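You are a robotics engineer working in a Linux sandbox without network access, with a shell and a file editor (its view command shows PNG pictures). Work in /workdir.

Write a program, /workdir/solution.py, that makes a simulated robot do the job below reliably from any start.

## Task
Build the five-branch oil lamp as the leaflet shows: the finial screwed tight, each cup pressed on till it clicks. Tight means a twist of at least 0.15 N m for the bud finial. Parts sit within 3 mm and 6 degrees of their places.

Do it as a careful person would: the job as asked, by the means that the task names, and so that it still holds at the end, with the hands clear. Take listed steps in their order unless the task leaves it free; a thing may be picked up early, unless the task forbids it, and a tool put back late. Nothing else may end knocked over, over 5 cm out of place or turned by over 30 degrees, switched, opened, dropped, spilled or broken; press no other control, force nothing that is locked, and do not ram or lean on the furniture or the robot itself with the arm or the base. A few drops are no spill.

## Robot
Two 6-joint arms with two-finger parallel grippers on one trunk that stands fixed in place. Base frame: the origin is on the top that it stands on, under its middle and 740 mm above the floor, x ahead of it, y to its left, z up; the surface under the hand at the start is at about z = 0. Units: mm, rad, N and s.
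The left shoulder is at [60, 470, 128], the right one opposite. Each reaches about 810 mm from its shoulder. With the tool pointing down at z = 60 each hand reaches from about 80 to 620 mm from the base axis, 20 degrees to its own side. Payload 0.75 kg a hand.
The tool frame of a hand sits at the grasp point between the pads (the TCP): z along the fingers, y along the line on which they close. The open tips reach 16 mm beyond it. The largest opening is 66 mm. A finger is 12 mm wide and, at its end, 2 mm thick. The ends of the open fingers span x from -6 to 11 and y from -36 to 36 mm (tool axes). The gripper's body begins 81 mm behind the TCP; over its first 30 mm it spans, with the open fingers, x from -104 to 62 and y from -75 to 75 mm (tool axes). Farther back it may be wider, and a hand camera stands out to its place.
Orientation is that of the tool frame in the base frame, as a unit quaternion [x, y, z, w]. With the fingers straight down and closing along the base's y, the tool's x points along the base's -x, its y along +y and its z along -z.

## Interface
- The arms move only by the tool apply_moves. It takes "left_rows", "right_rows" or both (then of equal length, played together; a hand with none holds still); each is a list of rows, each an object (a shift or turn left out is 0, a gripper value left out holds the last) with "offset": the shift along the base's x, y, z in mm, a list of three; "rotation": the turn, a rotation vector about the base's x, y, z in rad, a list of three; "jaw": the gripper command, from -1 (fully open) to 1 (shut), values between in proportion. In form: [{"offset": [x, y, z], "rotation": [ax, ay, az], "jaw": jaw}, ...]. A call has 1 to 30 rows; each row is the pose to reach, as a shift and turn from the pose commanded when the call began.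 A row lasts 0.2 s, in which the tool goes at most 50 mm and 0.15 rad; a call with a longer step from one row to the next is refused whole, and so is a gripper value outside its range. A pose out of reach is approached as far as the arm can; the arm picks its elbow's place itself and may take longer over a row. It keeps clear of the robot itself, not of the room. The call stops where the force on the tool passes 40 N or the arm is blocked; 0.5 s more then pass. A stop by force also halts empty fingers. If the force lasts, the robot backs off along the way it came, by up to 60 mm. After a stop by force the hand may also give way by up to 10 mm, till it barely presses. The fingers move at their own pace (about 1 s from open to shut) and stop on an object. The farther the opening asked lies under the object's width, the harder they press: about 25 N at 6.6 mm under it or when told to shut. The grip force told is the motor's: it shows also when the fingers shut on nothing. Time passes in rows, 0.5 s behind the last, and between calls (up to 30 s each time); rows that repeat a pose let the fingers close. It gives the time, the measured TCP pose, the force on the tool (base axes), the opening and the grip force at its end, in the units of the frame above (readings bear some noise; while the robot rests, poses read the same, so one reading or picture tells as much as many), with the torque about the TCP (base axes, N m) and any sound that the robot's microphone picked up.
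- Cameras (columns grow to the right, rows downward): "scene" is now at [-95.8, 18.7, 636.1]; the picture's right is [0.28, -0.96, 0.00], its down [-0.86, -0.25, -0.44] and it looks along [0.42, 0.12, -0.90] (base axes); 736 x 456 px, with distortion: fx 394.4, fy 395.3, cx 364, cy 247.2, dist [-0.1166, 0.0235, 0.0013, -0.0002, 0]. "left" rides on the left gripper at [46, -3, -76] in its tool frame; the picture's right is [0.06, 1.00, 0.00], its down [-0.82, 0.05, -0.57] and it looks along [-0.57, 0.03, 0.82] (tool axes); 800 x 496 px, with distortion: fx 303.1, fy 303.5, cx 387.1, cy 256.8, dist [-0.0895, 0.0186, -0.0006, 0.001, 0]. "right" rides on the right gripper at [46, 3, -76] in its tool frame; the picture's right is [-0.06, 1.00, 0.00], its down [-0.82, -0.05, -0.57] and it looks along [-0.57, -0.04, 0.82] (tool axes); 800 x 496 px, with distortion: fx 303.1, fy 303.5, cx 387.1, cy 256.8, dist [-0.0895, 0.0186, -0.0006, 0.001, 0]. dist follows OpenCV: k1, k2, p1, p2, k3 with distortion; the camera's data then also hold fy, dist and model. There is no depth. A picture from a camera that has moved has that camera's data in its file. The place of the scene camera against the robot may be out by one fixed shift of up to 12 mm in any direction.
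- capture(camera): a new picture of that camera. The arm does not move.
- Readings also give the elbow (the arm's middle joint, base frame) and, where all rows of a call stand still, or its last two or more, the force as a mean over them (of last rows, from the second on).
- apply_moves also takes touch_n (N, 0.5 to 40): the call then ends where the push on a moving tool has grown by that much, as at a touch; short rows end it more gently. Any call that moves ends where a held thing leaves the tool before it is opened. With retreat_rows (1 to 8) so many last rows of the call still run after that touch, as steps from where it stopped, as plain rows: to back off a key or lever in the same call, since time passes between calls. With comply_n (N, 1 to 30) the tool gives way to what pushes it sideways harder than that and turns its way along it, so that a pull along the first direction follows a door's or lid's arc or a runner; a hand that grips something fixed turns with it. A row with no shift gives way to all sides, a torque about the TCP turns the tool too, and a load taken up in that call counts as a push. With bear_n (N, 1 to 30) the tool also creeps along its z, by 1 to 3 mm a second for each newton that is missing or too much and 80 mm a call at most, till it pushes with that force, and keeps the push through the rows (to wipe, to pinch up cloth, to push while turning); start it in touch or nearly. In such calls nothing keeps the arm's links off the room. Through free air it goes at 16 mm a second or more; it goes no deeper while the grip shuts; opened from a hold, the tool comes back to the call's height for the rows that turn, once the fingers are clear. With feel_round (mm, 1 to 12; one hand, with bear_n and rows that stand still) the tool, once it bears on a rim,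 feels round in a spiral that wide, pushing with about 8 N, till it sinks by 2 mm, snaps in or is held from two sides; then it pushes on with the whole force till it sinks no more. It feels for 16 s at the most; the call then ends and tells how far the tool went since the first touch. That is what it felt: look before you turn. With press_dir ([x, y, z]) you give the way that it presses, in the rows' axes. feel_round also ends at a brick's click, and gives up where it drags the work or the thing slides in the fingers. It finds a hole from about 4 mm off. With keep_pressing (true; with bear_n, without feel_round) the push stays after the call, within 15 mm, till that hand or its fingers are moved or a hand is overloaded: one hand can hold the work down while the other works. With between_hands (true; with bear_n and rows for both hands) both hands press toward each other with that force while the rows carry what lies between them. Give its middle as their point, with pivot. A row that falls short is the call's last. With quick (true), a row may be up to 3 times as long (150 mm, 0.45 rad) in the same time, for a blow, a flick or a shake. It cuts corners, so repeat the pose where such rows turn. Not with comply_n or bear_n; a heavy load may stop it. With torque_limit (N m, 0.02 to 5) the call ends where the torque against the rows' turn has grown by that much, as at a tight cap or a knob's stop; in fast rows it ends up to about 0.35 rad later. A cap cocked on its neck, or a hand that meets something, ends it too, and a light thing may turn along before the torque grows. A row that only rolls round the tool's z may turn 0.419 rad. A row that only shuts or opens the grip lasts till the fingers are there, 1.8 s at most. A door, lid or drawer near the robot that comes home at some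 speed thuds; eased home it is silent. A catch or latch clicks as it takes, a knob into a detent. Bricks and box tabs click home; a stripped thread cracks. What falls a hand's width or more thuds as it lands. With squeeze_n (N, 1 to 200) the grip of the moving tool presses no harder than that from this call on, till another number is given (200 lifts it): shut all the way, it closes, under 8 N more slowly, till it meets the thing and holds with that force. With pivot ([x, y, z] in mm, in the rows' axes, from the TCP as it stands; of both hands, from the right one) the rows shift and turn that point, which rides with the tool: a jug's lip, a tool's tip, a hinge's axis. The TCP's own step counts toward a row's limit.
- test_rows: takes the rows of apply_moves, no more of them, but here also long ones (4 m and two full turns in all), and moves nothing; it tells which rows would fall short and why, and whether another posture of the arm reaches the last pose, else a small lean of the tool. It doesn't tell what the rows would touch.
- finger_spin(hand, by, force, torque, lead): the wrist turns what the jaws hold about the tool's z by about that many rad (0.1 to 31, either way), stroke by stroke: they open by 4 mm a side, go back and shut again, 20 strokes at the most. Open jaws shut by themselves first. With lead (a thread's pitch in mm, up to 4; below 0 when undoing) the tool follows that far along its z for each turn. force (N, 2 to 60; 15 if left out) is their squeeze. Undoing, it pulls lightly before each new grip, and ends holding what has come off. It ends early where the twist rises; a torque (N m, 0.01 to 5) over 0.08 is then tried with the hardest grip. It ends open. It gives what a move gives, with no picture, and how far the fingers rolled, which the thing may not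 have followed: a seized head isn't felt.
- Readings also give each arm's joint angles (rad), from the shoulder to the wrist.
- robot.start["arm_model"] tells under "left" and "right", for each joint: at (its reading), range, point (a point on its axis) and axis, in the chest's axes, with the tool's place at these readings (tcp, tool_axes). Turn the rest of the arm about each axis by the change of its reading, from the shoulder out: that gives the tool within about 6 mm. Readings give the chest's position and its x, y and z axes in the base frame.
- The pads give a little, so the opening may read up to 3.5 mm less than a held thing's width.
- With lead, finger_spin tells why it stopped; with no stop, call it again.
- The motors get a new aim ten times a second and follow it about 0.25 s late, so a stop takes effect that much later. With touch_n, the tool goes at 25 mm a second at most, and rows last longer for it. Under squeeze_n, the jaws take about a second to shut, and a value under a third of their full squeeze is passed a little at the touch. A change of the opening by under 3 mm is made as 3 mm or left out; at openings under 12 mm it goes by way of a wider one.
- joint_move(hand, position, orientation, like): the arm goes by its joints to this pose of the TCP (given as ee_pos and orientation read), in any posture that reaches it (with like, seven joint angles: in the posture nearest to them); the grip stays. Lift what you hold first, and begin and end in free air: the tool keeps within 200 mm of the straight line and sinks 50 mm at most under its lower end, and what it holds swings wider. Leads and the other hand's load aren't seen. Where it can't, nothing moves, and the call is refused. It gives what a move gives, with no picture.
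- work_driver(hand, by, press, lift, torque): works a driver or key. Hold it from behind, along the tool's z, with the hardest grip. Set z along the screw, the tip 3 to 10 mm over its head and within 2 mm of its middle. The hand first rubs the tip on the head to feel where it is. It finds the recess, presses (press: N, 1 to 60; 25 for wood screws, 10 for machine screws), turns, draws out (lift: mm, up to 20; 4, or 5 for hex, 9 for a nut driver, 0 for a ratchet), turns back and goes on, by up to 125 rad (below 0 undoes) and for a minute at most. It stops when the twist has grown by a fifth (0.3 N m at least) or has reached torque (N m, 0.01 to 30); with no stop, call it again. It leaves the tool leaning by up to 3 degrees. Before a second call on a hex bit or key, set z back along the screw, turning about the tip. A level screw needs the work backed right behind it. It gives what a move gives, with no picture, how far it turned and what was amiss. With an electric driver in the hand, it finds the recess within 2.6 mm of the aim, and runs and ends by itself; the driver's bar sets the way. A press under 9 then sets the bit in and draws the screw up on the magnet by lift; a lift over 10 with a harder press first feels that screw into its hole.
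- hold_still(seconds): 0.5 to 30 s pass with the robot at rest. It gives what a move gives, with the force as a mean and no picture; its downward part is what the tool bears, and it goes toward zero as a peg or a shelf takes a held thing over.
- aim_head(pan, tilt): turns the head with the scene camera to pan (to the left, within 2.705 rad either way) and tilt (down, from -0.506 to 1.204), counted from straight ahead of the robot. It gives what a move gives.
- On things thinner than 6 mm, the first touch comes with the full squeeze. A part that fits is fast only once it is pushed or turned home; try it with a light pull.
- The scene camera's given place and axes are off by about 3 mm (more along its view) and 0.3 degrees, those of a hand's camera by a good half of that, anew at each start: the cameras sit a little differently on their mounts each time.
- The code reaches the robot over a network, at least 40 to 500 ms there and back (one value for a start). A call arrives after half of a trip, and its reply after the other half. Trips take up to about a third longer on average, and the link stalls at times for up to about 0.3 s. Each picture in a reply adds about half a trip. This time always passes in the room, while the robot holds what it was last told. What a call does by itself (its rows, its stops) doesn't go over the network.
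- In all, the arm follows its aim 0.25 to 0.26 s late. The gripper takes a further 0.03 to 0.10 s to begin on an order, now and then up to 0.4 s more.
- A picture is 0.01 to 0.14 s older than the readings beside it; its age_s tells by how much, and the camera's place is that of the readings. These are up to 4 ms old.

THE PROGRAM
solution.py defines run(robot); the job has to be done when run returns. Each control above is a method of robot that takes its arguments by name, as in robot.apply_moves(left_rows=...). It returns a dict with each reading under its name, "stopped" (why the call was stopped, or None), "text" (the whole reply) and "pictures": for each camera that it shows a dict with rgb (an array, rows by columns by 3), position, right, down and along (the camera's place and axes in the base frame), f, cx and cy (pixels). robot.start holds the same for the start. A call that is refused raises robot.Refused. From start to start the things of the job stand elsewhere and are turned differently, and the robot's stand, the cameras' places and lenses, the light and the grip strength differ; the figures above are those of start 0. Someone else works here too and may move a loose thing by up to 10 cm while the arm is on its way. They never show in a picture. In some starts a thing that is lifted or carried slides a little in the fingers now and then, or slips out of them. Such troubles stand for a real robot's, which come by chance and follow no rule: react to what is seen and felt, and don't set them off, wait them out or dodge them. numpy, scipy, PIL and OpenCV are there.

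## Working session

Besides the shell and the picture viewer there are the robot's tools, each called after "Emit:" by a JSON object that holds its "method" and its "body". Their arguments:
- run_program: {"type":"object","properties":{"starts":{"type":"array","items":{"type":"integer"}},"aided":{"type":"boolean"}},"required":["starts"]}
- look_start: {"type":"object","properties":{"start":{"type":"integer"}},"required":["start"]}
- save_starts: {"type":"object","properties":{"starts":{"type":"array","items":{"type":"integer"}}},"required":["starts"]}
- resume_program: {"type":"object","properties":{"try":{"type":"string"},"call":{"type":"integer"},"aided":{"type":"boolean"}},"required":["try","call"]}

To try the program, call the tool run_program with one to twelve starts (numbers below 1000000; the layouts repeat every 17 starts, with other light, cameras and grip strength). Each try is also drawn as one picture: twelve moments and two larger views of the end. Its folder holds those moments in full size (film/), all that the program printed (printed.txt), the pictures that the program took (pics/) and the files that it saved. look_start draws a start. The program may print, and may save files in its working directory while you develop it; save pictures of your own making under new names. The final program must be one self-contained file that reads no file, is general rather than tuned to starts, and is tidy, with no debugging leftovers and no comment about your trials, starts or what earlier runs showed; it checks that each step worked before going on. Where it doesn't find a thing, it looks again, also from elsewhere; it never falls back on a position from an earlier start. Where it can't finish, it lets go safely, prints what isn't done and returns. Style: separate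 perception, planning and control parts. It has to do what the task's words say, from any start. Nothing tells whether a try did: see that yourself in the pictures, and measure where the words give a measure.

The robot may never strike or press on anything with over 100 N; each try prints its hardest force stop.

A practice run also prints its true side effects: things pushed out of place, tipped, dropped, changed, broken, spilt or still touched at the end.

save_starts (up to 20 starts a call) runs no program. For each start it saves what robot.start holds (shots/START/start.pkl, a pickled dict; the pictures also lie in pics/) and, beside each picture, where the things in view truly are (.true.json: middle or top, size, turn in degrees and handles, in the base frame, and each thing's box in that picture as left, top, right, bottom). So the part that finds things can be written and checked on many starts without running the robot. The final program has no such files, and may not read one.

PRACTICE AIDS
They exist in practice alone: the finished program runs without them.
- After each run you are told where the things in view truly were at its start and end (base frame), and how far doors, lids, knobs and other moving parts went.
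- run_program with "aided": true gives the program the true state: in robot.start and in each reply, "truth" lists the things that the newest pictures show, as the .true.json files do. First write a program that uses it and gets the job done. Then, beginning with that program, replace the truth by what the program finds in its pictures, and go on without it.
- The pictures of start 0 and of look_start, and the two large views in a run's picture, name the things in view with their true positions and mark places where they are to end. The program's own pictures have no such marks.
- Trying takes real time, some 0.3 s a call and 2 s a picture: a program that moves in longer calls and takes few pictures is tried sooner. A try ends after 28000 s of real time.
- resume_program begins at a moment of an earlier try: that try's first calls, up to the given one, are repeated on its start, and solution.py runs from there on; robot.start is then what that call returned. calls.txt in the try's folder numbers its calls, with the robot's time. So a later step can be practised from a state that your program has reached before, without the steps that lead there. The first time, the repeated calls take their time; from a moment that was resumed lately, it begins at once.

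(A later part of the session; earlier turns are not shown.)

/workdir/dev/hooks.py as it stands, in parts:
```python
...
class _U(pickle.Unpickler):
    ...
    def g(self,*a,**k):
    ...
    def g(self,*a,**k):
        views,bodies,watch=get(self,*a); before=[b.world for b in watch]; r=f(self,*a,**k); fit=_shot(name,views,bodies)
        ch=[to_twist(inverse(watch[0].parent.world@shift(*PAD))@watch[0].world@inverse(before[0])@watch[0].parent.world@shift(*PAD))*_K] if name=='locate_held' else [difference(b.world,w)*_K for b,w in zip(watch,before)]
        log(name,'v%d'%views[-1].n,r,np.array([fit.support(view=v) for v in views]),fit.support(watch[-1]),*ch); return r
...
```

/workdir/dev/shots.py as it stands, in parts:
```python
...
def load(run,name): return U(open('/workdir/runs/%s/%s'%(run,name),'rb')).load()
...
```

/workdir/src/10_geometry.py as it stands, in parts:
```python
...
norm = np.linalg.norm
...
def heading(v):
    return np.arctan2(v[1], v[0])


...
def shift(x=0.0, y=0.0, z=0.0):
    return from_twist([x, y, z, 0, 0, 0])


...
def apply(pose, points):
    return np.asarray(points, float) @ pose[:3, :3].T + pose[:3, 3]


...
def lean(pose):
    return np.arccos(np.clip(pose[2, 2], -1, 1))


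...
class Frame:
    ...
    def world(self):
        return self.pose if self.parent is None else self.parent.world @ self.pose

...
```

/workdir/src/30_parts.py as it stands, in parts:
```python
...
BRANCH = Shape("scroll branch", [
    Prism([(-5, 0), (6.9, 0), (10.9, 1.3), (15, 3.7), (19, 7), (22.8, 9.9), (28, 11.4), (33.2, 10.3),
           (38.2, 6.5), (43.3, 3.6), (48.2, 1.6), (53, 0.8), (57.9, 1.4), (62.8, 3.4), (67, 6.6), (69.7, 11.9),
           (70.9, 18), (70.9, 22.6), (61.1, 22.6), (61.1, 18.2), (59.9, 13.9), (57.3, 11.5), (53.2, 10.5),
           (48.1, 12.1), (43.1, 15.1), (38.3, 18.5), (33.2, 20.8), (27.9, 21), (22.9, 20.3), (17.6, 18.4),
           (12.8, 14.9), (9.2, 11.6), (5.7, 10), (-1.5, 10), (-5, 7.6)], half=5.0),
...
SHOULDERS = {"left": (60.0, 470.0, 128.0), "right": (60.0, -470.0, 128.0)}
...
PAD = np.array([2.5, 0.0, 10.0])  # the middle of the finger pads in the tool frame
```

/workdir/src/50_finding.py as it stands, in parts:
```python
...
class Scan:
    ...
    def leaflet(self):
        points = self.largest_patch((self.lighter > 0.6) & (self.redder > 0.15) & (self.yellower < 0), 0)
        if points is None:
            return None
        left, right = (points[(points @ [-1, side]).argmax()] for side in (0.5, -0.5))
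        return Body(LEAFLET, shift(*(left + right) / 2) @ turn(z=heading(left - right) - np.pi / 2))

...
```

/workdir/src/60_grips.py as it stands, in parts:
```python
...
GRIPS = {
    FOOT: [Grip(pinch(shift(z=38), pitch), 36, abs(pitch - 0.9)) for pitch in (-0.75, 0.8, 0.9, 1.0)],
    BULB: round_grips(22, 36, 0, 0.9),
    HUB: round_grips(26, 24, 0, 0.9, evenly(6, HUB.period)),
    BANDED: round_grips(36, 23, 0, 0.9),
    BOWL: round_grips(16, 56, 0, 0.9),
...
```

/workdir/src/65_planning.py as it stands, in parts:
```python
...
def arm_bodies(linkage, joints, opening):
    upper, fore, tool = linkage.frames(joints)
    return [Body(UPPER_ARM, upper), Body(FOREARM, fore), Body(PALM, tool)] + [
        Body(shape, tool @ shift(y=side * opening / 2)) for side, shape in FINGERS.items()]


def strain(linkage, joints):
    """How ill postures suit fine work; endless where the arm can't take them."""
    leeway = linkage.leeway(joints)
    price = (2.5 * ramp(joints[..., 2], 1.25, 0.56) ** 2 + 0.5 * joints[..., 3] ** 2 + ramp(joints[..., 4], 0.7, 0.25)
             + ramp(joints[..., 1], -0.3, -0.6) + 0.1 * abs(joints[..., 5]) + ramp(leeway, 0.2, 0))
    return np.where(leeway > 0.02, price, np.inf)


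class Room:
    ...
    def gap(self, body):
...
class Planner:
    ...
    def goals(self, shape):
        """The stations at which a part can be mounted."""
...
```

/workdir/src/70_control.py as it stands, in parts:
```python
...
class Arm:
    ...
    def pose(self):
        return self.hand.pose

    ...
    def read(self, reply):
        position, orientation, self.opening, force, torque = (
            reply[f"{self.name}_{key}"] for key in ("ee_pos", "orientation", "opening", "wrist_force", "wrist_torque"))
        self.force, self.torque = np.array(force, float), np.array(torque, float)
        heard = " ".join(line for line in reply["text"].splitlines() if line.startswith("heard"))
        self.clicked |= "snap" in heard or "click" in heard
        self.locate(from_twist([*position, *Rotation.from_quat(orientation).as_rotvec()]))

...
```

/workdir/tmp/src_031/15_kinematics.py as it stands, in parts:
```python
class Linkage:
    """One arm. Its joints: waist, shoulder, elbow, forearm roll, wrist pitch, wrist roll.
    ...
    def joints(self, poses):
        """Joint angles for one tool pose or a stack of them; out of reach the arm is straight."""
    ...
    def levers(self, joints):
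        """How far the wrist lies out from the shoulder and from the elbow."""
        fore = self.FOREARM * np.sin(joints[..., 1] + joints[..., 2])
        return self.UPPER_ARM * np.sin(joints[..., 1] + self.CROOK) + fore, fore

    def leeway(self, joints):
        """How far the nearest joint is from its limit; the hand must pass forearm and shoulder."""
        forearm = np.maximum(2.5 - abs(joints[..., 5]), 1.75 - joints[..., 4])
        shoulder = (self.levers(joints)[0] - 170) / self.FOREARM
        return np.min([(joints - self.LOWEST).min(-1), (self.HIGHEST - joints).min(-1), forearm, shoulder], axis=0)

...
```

```bash
cd /workdir/dev; sed -n 738,764p ../runs/036_start8/trace.txt | cut -c1-150 | grep -v nudge; cat > t1.py <<'E'
from shots import *
np.set_printoptions(precision=3,suppress=True,linewidth=200)
L=Linkage(SHOULDERS['left'])
for r in load('036_start8','rec.pkl'):
    if 664<=r['n']<=683: print(r['n'],r['q'],'aim-q',((r['aim']-r['q'])*1000).round(),'tau',r['tau'].round(1),round(L.levers(r['q'])[0]))
import re
for run in glob.glob('/workdir/runs/036*'):
    for m in re.finditer(r'\.(swing|glide) #(\d+) miss \[([^\]]*)\] F (\[[^\]]*\])',open(run+'/trace.txt').read()):
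        x=np.array(m[3].split(),float)
        if norm(x[:3])>9: print(run[-7:],m[1],m[2],x[:3].round(),m[4],[r['q'].round(2) for r in load(run.split('/')[-1],'rec.pkl') if r['n']==int(m[2])])
E
python t1.py | cut -c1-170 | grep -v "start5.* 14[1-4][0-9] "; sed -n 668,670p ../runs/036_start8/calls.txt
```

```text
    -> False
   .glide #650 miss [-0.11  1.53 -0.53  0.1   0.05 -0.03] F [ 0.1 -0.5 -3.6] p-12.7 ex [ 0.7  0.6 -0. ]
   !! SETBACK the tenon does not go in #650
retreat #650 t1635
 .grip #651 9.60 F [ 0.3  0.1 -4.7] p-13.8 ex [0.6 1.  0. ]
 .glide #652 miss [-0.66  1.71  0.73 -0.34  0.27 -0.01] F [-0.7 -1.3 -8.2] p-17.3 ex [0.8 0.5 3. ]
step #652 t1643
 take_stock #652 t1643
  .swing #653 miss [ 0.09  0.81 -0.28] F [ 7.7 -1.3  2.3] p-6.8 ex [0. 0. 0.]
 put_away #655 t1656
  set_down #655 t1656
   carry #655 t1656
    .swing #656 miss [-3.13 -0.91 -2.02] F [ 1.9 -0.6  3.6] p2.5 ex [0. 0. 0.]
   locate_held v657 True [0.87] 0.87 [-0.17 -0.03 -0.05  0.13  0.01 -0.  ]
   .glide #658 miss [ 3.06  1.34  0.19  0.06 -0.02  0.48] F [ 1.2 -1.5  3.5] p2.4 ex [ 1.8  1.8 -0.4]
   sink #658 t1669
    -> True
   .grip #663 29.50 F [ 0.1 -0.4 -0.4] p-5.0 ex [ 3.1  1.7 -1.3]
   .glide #664 miss [ 3.25 -3.59  5.32 -1.14 -0.24  0.  ] F [-6.3 12.1 -4.9] p-9.5 ex [ 2.7 -3.6  3. ]
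   locate v665 True [0.95] 0.95 [0.23 0.33 0.9  0.35 0.2  0.44]
 take_stock #665 t1687
  .swing #666 miss [1.58 0.51 1.99] F [ 1.8  0.1 -4.9] p-9.5 ex [0. 0. 0.]
664 [-0.942  0.243  1.921  0.027  1.637  0.1  ] aim-q [  4. -13. -28.  -5.   8.  10.] tau [ 0.7  2.4  5.5  0.4  2.  -0.2] 379
666 [-0.005 -0.338  1.718  0.004  1.776  0.006] aim-q [  6. -22. -17.  -5.  -6.  -6.] tau [ 0.1  1.2  0.9  0.1 -0.6 -0. ] 251
669 [-0.89   0.25   1.841  0.045  1.677  0.041] aim-q [-49.  23.  16. -18.  -6.  67.] tau [ 6.6 -6.5 -4.   1.5  0.6 -1.2] 392
671 [-0.981  0.307  2.028  0.009  1.508  0.177] aim-q [ 53. -36.  -7.  17.   4. -64.] tau [-0.  -0.9 -0.7  0.   0.6 -0. ] 364
673 [-0.991  0.272  2.073  0.013  1.455  0.165] aim-q [ 65. -22.  14.  21. -16. -62.] tau [-1.4 -8.3 -8.4 -0.2  2.  -0. ] 352
674 [-1.003  0.273  2.075  0.023  1.456  0.166] aim-q [0. 0. 0. 0. 0. 0.] tau [ 0.1 -0.7 -0.1  0.1  0.3 -0. ] 352
675 [-1.004  0.257  2.045  0.022  1.484  0.174] aim-q [ -2. -19. -11.  -1.   7.  -7.] tau [ 0.2  1.2  0.2  0.3 -1.   0. ] 357
676 [-0.013 -0.339  1.706  0.004  1.763 -0.   ] aim-q [ 14. -21.  -4.  -5.   7.  -1.] tau [-0.2  1.4  1.2 -0.2 -0.6  0. ] 250
679 [-0.923  0.246  1.883  0.032  1.669  0.086] aim-q [-14.   9.  -4.  -5.   1.  24.] tau [ 2.  -1.8 -0.8  0.3  0.6 -0.4] 385
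681 [-0.931  0.258  2.055  0.017  1.507  0.111] aim-q [ 20. -13.  -0.   1.  -0. -18.] tau [-0.  -0.8 -0.5  0.1  0.6 -0. ] 355
683 [-0.928  0.272  2.111  0.016  1.44   0.113] aim-q [ 20. -17.   8.   7.  -4. -22.] tau [-0.  -0.5 -0.4 -0.1  0.5 -0. ] 344
_start8 glide 117 [  1.  -1. -11.] [ 1.  -4.1  3.7] [array([-1.14, -0.03,  1.88, -0.14,  0.82,  0.26])]
_start8 glide 118 [  1.  -1. -10.] [-0.6 -1.4  1.8] [array([-1.14,  0.01,  1.94, -0.15,  0.73,  0.29])]
_start8 swing 669 [-17.  -6. -11.] [12.4 10.8 17.7] [array([-0.89,  0.25,  1.84,  0.04,  1.68,  0.04])]
_start8 glide 671 [16.  6.  9.] [ 0.7 -1.3  4.4] [array([-0.98,  0.31,  2.03,  0.01,  1.51,  0.18])]
_start8 glide 673 [13. 14. -5.] [  5.4 -16.4  32.4] [array([-0.99,  0.27,  2.07,  0.01,  1.45,  0.17])]
_start8 swing 694 [-10.  -8.   7.] [  6.2   3.9 -12.3] [array([-0.81,  0.15,  1.69, -0.45,  1.29, -1.58])]
_start8 glide 699 [ 7.  7. -8.] [ 8.3 -8.   0.6] [array([-0.85,  0.13,  1.67, -0.48,  1.3 , -1.58])]
_start8 glide 702 [ 9.  8. -5.] [-0.8 -1.1 -6.6] [array([-0.87,  0.1 ,  1.58, -0.49,  1.39, -1.64])]
_start8 swing 703 [ 8.  9. -8.] [8.2 0.  3.3] [array([-0.03, -0.34,  1.69, -0.01,  1.82, -0.03])]
_start6 glide 273 [-1. -2. 10.] [ 3.9  8.2 -0.7] [array([1.25, 0.45, 0.98, 0.06, 1.72, 0.04])]
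_start6 glide 412 [-1. -1.  9.] [ -5.  -13.8  -8.2] [array([ 1.27,  0.48,  0.73,  0.02,  1.9 , -1.82])]
_start6 swing 413 [-2. -1.  9.] [7.8 0.3 6.4] [array([ 0.01, -0.33,  1.74, -0.  ,  1.75,  0.  ])]
start13 swing 1195 [  5.  -5. -16.] [-19.3   9.1  -8.3] [array([-0.46,  0.68,  0.74, -0.3 ,  1.97,  2.33])]
start13 swing 1645 [-0.  0.  9.] [ 2.   7.4 -1.4] [array([ 1.48,  0.3 ,  1.16, -0.58,  0.96,  0.73])]
_start0 glide 116 [-1. -0. -9.] [ 2.2 -2.2  1.6] [array([-1.15,  0.37,  1.43,  0.02,  0.87, -0.  ])]
_start0 swing 477 [-3. -3. 10.] [8.8 0.9 3.9] [array([ 0.01, -0.32,  1.73, -0.  ,  1.76,  0.01])]
668 875.6 s capture
669 879.0 s apply_moves
670 879.1 s capture
```

```bash
cd /workdir/dev; grep -B8 -A14 "swing #1195" ../runs/036_start13/trace.txt | cut -c1-170; cat > t1.py <<'E'
from shots import *
np.set_printoptions(precision=3,suppress=True,linewidth=200)
for r in load('036_start13','rec.pkl'):
    if 1193<=r['n']<=1204: print(r['n'],r['q'],'aim-q',((r['aim']-r['q'])*1000).round(),'tau',r['tau'].round(1))
job=load('036_start0','state_725_step.pkl')[0]; b=job.bench; P=job.planner; g=P.goals(BRANCH)[0]
print(b.leaflet.world[:3,3],np.degrees(heading(b.leaflet.world[:3,0])),np.degrees(heading(g.pose[:3,0])))
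for a in P.arms:
    room=P.room(a)
    for gr in [x for x in GRIPS[BRANCH] if np.isfinite(x.mounting)]:
        qs=[a.linkage.joints(t) for t in (g.pose@gr.pose,shift(*g.lead)@g.pose@gr.pose,g.pose@gr.pose@shift(z=-45))]
        if np.isfinite(strain(a.linkage,qs[0])): print(a.name,apply(gr.pose,PAD)[0].round(),'%.1f'%(np.pi-lean(gr.pose)),'io'[int(gr.pose[0,0]>0)],qs[0].round(2),[(round(float(a.linkage.leeway(q)),2),[round(room.gap(x)) for x in arm_bodies(a.linkage,q,28)][1:4]) for q in qs])
E
python t1.py
```

```text
   .glide #1189 miss [-0.07 -2.17  4.87 -0.69  0.18 -0.13] F [-2.9 18.8  0.8] p-2.9 ex [-0.2 -1.6  2.6]
   .nudge #1190 [-0.05 -1.73  3.1 ] at [ 149.61 -201.54   30.31] F [-3.3 18.   0.5] p-3.2 ex [ 0.5 -0.7  0.6]
   .trim #1190 miss [ 0.87  0.22  0.84 -0.35  0.02  0.35] F [-3.3 18.   0.5] p-3.2 ex [ 0.5 -0.7  0.6]
  .grip #1191 9.70 F [-2.7 17.5  0.5] p-3.2 ex [ 1.3 -0.2  0.7]
  .glide #1192 miss [ 1.34 -2.89  8.28 -0.77 -0.11  0.13] F [ 0.   0.9 -6.7] p-9.5 ex [ 1.3 -2.9  8.4]
  locate_held v1193 True [0.9] 0.90 [ 0.29  0.64  0.81 -0.07  0.1   0.47]
  carry #1193 t2806
   .swing #1194 miss [ 2.42 -1.06  5.58] F [ 4.1 -5.1 -0.8] p-1.9 ex [0. 0. 0.]
   .swing #1195 miss [  5.13  -4.52 -15.81] F [-19.3   9.1  -8.3] p-9.4 ex [0. 0. 0.]
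   .swing #1196 miss [-0.68 -1.87 -0.49] F [-9.2  8.7 -4.3] p-5.4 ex [0. 0. 0.]
  gauge #1196 t2821
   .glide #1197 miss [-0.08 -0.82  0.51 -0.05  0.02  0.01] F [-15.4  17.2  -7.2] p-8.3 ex [-0.1 -0.8  0.5]
   .glide #1199 miss [ 1.01  1.45 -0.39 -0.24 -0.36  0.14] F [ 16.1 -13.6   3.7] p2.6 ex [ 1.   1.4 -0.5]
   .glide #1201 miss [-1.26 -0.11  0.56 -0.32 -0.11 -0.02] F [-16.6  16.1  -7.5] p-8.6 ex [-0.1 -1.2 -2.8]
   locate_held v1202 True [0.83] 0.83 [ 0.48  0.07  0.31 -0.05  0.82 -0.24]
   locate_lamp v1202 True [0.79 0.91 0.79] 0.94 [ 0.1   0.37 -1.13  0.    0.    0.  ] [-0.24  0.4  -0.9   0.    0.   -0.22]
  plug #1202 t2834
   .glide #1203 miss [ 0.76  0.75 -1.1  -0.29  0.12  0.01] F [ 16.3 -15.1   2.4] p1.3 ex [ 0.8  0.7 -1.1]
   locate_held v1204 True [0.91] 0.91 [-0.04  0.02 -0.15 -0.14 -0.1   0.05]
   sink #1204 t2840
    .nudge #1205 [ 1.2  -0.94 -3.  ] at [ 0.46 -1.47  9.35] F [ 15.8 -14.8   2.8] p0.4 ex [ 0.8  0.6 -1.2]
    .nudge #1206 [-0.32  1.03 -3.  ] at [ 0.56 -1.02  9.06] F [ 13.4 -12.9   2.1] p-0.7 ex [ 0.5  1.2 -4. ]
    .nudge #1207 [-0.39  0.71 -3.  ] at [ 0.18 -0.14  5.  ] F [ 5.7 -6.  -2.5] p-5.3 ex [ 0.4  1.  -2.9]
1194 [-0.768  0.309  0.762 -0.289  1.948  2.329] aim-q [   8.    4. -102.  -20.   57.  -13.] tau [ 0.1  1.6 -0.2  0.1 -1.4 -0.1]
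1195 [-0.458  0.683  0.738 -0.3    1.974  2.334] aim-q [ -1.  56. -78.  -9.  30. -20.] tau [-1.3  2.5  4.7  0.3  3.4 -0. ]
1196 [-0.755  0.739  0.695 -0.312  1.989  2.32 ] aim-q [ -7.  -0. -36.   3.  15.  -6.] tau [-0.7  1.5  2.7  0.1  2.1  0.1]
1197 [-0.773  0.798  0.589 -0.317  2.036  2.29 ] aim-q [ -2.  -9. -23.  -3.   5.  -4.] tau [-0.4  2.4  4.4  0.5  3.8 -0. ]
1199 [-0.705  0.619  0.913 -0.28   1.923  2.404] aim-q [  4. -58.   8.   3. -10.   3.] tau [ 1.1 -0.6 -4.2 -0.2 -3.5 -0. ]
1201 [-0.759  0.765  0.653 -0.307  2.016  2.312] aim-q [ -2. -26.   7.  -2. -12.   2.] tau [-1.   2.5  4.7  0.4  3.8 -0. ]
1203 [-0.754  0.66   0.917 -0.394  1.884  2.367] aim-q [  5. -55.   4.  -4.  -7.   7.] tau [ 1.6 -0.3 -4.2 -0.1 -3.8 -0.1]
[500.486  76.538   0.   ] -4.166635698704823 23.600279816755396
```

```bash
cd /workdir; wc -l src/*; cat dev/case.py; cat dev/hooks.py; cat build.py
```

```text
   115 src/10_geometry.py
    68 src/15_kinematics.py
   271 src/20_solids.py
    88 src/30_parts.py
   271 src/40_vision.py
   212 src/50_finding.py
   230 src/55_bench.py
    69 src/60_grips.py
   329 src/65_planning.py
   205 src/70_control.py
   100 src/75_scout.py
   114 src/80_porter.py
   187 src/85_fitter.py
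   117 src/90_job.py
  2376 total
RESUME=('036_start6',453,'plug')
def resumed(job,obj,name,a):
    move=a[0]; arm,seat0=move.arm,move.station.seat; arm.drive=np.zeros(6); arm.tare=0; h0=arm.held.pose
    hub=seat0.parent; hub.pose=hub.pose@turn(z=np.radians(37.9-48.2))
    for off in [(0,0),(.8,0),(-.8,-.5),(0,.5),(0,-1.3),(.8,-1.2),(-.8,.2)]:
        n=_D.calls; log('TRIAL',off); seat=Frame(seat0.pose@shift(off[0]-.5,off[1]),hub)
        obj.poise(arm, seat.world @ from_twist([0, 0, TENON_LENGTH + 8, 0, -0.025, 0]))
        print(off,obj.feed(arm,seat),_D.calls-n)
        arm.glide(shift(z=TENON_LENGTH + 9 + (seat.world - move.part.world)[2, 3]) @ arm.pose, 6)
        job.bench.track(arm.held,arm.look())
        if norm(difference(h0,arm.held.pose)[3:])>.2 or _D.calls>640: break

# ---- development hooks (not part of the final program) ----
import pickle,sys,time,os,traceback,glob
sys.path.insert(0,'/workdir/dev')
cv2.setNumThreads(1); np.set_printoptions(precision=2,suppress=True,linewidth=200)
_G=globals(); _K=np.array([1,1,1,57.3,57.3,57.3])
class _D: calls=0; depth=0; f=None; robot=None; pics=0; shots=[]; sinking=None
def log(*a): print(' '*_D.depth+' '.join(('%.2f'%x if isinstance(x,(float,np.floating)) else str(x)) for x in a),file=_D.f,flush=True)
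class _Robot:
    def __init__(s,r): s.r=r; s.start=r.start; s.Refused=r.Refused
    def __getattr__(s,n):
        def f(**k):
            _D.calls+=1; x=_D.last=getattr(s.r,n)(**k)
            if x.get('stopped'): log('!! STOP',x['stopped'])
            for l in x['text'].split('\n'):
                if l.startswith('heard'): log('!!',l,'#%d'%_D.calls)
            return x
        return f
_names={id(v):k for k,v in _G.items() if isinstance(v,(Shape,type)) and not k.startswith('_')}
class _P(pickle.Pickler):
    def persistent_id(s,x): return 'robot' if isinstance(x,_Robot) else 'Setback' if x is _D.robot.Refused else _names.get(id(x))
class _U(pickle.Unpickler):
    def persistent_load(s,k): return _D.robot if k=='robot' else _G[k.replace('Worker','Fitter')]
def _dump(o,p):
    with open(p,'wb') as f: _P(f).dump(o)
def _load(p): return _U(open(p,'rb')).load()
def _desc(a):
    if isinstance(a,Move):
        g=a.grip.pose; return '%s %s at %s grip %s lean %.2f%s -> %s %s q %s'%(a.arm.name,a.part.shape.name,a.part.middle.round(),apply(g,PAD).round(),np.pi-lean(g),'io'[int(g[0,0]>0)],'seat' if a.station.seat else 'table',a.station.pose[:3,3].round(),a.arm.linkage.joints(a.station.pose@g))
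    return a.name if isinstance(a,Arm) else a.shape.name if isinstance(a,Body) else ''
def _trace(cls,name,save=False,args=False):
    f=getattr(cls,name,None)
    if f is None: return
    def g(self,*a,**k):
        log(name,'#%d'%_D.calls,'t%.0f'%(time.time()-_D.t0),*([_desc(x) for x in a] if args else []))
        if save: _dump((_D.job,self,name,a),'state_%d_%s.pkl'%(_D.calls,name))
        _D.depth+=1
        try:
            r=f(self,*a,**k)
            if isinstance(r,(bool,np.bool_)): log('->',r)
            return r
        except Setback as e:
            if not hasattr(e,'seen'): e.seen=1; log('!! SETBACK',e,'#%d'%_D.calls)
            raise
        finally: _D.depth-=1
    setattr(cls,name,g)
_vi=View.__init__
def _v(s,p,*a):
    _vi(s,p,*a); s.n=_D.calls; s.meta={k:v for k,v in p.items() if k!='rgb'}
    if _D.f: cv2.imwrite('v%d.png'%s.n,s.rgb[...,::-1])
View.__init__=_v
def _shot(tag,views,bodies):
    for v in views: _D.shots.append((tag,v.n,v.meta,v.world,[(b.shape,b.world) for b in v.screens],[(b.shape,b.world) for b in bodies]))
    f=Fit(views,bodies,[]); f.draw()
    for o in f.outlines: o.match(1.0)
    return f
def _wrapfit(name,get):
    f=getattr(Bench,name)
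    def g(self,*a,**k):
        views,bodies,watch=get(self,*a); before=[b.world for b in watch]; r=f(self,*a,**k); fit=_shot(name,views,bodies)
        ch=[to_twist(inverse(watch[0].parent.world@shift(*PAD))@watch[0].world@inverse(before[0])@watch[0].parent.world@shift(*PAD))*_K] if name=='locate_held' else [difference(b.world,w)*_K for b,w in zip(watch,before)]
        log(name,'v%d'%views[-1].n,r,np.array([fit.support(view=v) for v in views]),fit.support(watch[-1]),*ch); return r
    setattr(Bench,name,g)
_wrapfit('locate',lambda s,p,v:(v,[p],[p])); _wrapfit('locate_held',lambda s,p,v:([v],[p],[p])); _wrapfit('locate_lamp',lambda s,v,b:(v,s.lamp,list(dict.fromkeys([s.foot,b]))))
_tk=Bench.track
def _t2(s,p,v):
    before=p.pose; _tk(s,p,v); fit=_shot('track',[v],s.lamp+[p]); hub=s.mounted(HUB)[0]; tip=p.world@shift(z=-13)
    seat=min((hub.world@k for k in SOCKETS),key=lambda k:norm((k-tip)[:3,3]))
    log('track v%d'%v.n,'tip',to_twist(inverse(seat)@tip)*_K,'sup',fit.support(p),fit.support(),'sw %.1f'%(57.3*difference(p.pose,before)[4]))
Bench.track=_t2
_cf=Bench.confirm
def _c2(s,p,v):
    r=_cf(s,p,v); f=Fit(v,[p],[],s.bodies()); f.draw(); [o.match(1.0) for o in f.outlines]; log('confirm',p.shape.name,'v%d'%v[-1].n,r,f.length(),f.support(),(to_twist(p.pose)*_K)[:3],57.3*lean(p.pose)); return r
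Bench.confirm=_c2
_rv=Bench.review
def _r2(s,v):
    a=list(s.loose); b=s.board; _rv(s,v); d=lambda x:'%s %s lean %.2f'%(x.shape.name,x.middle.round(),lean(x.world))
    if s.lamp[1:]+a and (a!=s.loose or s.missing() or b is not s.board): log('review v%d'%v.n,'gone',[d(x) for x in a if x not in s.loose],'new',[d(x) for x in s.loose if x not in a],'missing',[x.name for x in s.missing()],'board' if b is not s.board else '')
Bench.review=_r2
def _wraparm(name):
    f=getattr(Arm,name)
    def g(s,*a,**k):
        f(s,*a,**k); ex=difference(s.linkage.pose(s.joints+s.excess()),s.pose)[:3]
        x=['miss',difference(a[0],s.pose)*_K] if name in('glide','trim') else ['miss',difference(s.linkage.pose(a[0]),s.pose)[:3]] if name=='swing' else [np.array(a[0]),'Tz',s.torque[2],'q5',s.joints[5],s.pose[:3,3]] if name=='roll' else [s.opening] if name=='grip' else [np.array(a[0]),'at',apply(s.held.world,_D.sinking[0])-_D.sinking[1] if _D.sinking and s.held else s.pose[:3,3]]
        log('.'+name,'#%d'%_D.calls,*x,'F',s.force,'p%.1f'%s.pressure,'ex',ex.round(1))
    setattr(Arm,name,g)
def _jac(L,q): return np.array([difference(L.pose(q+1e-5*e),L.pose(q)) for e in np.eye(6)])/1e-5
def _tau(a): return _jac(a.nominal,a.joints)@np.r_[a.force/1000,a.torque]
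_D.rec=[]; _play=Arm.play
def _pl(s,*a,**k):
    try: return _play(s,*a,**k)
    finally: _D.rec.append(dict(n=_D.calls,arm=s.name,aim=s.aim,q=s.joints,F=s.force,T=s.torque,tau=_tau(s),held=bool(s.held),t=_D.last['clock'],j=_D.last[s.name+'_joint angles']))
Arm.play=_pl
exec(open('/workdir/dev/case.py').read())
for _n in 'glide trim swing roll grip nudge push'.split(): _wraparm(_n)
for _c in [c for c in set(v for v in _G.values() if isinstance(v,type)) if isinstance(c,type) and c.__name__ in('Worker','Fitter','Job','Porter','Scout')]:
    if 'sink' in _c.__dict__:
        def _sk(s,arm,tip,mouth,*a,_f=_c.sink,**k): _D.sinking=(tip,mouth); return _f(s,arm,tip,mouth,*a,**k)
        _c.sink=_sk
    for _n in 'survey take_stock carry set_down gauge enter sink inspect tighten recover feed drive_home close_in retreat search check_lamp put_away'.split():
        if _n in _c.__dict__: _trace(_c,_n)
    for _n in 'step start_thread plug set_cup'.split():
        if _n in _c.__dict__: _trace(_c,_n,True)
    for _n in 'perform slide_foot fasten'.split():
        if _n in _c.__dict__ and _c is not Job: _trace(_c,_n,False,True)
_run=run; _ji=Job.__init__
def _j(s,r): _D.job=s; _ji(s,r)
Job.__init__=_j
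def run(robot):
    _D.f=open('trace.txt','w'); _D.robot=_Robot(robot); _D.t0=time.time()
    try:
        if RESUME:
            _D.job,obj,name,a=_load('/workdir/runs/%s/state_%d_%s.pkl'%RESUME); _D.calls=RESUME[1]; resumed(_D.job,obj,name,a)
        else: _run(_D.robot)
    except Setback: pass
    except Exception: log(traceback.format_exc()); print(traceback.format_exc()[-100:])
    finally:
        _dump(_D.shots,'shots.pkl'); _dump(_D.rec,'rec.pkl'); print('calls',_D.calls,'real %.0f cpu %.0f'%(time.time()-_D.t0,time.process_time()),'lamp',len(_D.job.bench.lamp))
import glob,sys
s='\n\n'.join(open(f).read() for f in sorted(glob.glob('/workdir/src/*.py')))
if 'final' not in sys.argv:
    s='import os\nos.environ["OMP_NUM_THREADS"]=os.environ["OPENBLAS_NUM_THREADS"]="1"\n'+s+open('/workdir/dev/hooks.py').read().replace("exec(open('/workdir/dev/case.py').read())",open('/workdir/dev/case.py').read())
open('/workdir/solution.py','w').write(s); exec(compile(s,'solution.py','exec'),{}); print(s.count('\n'),'lines')
```

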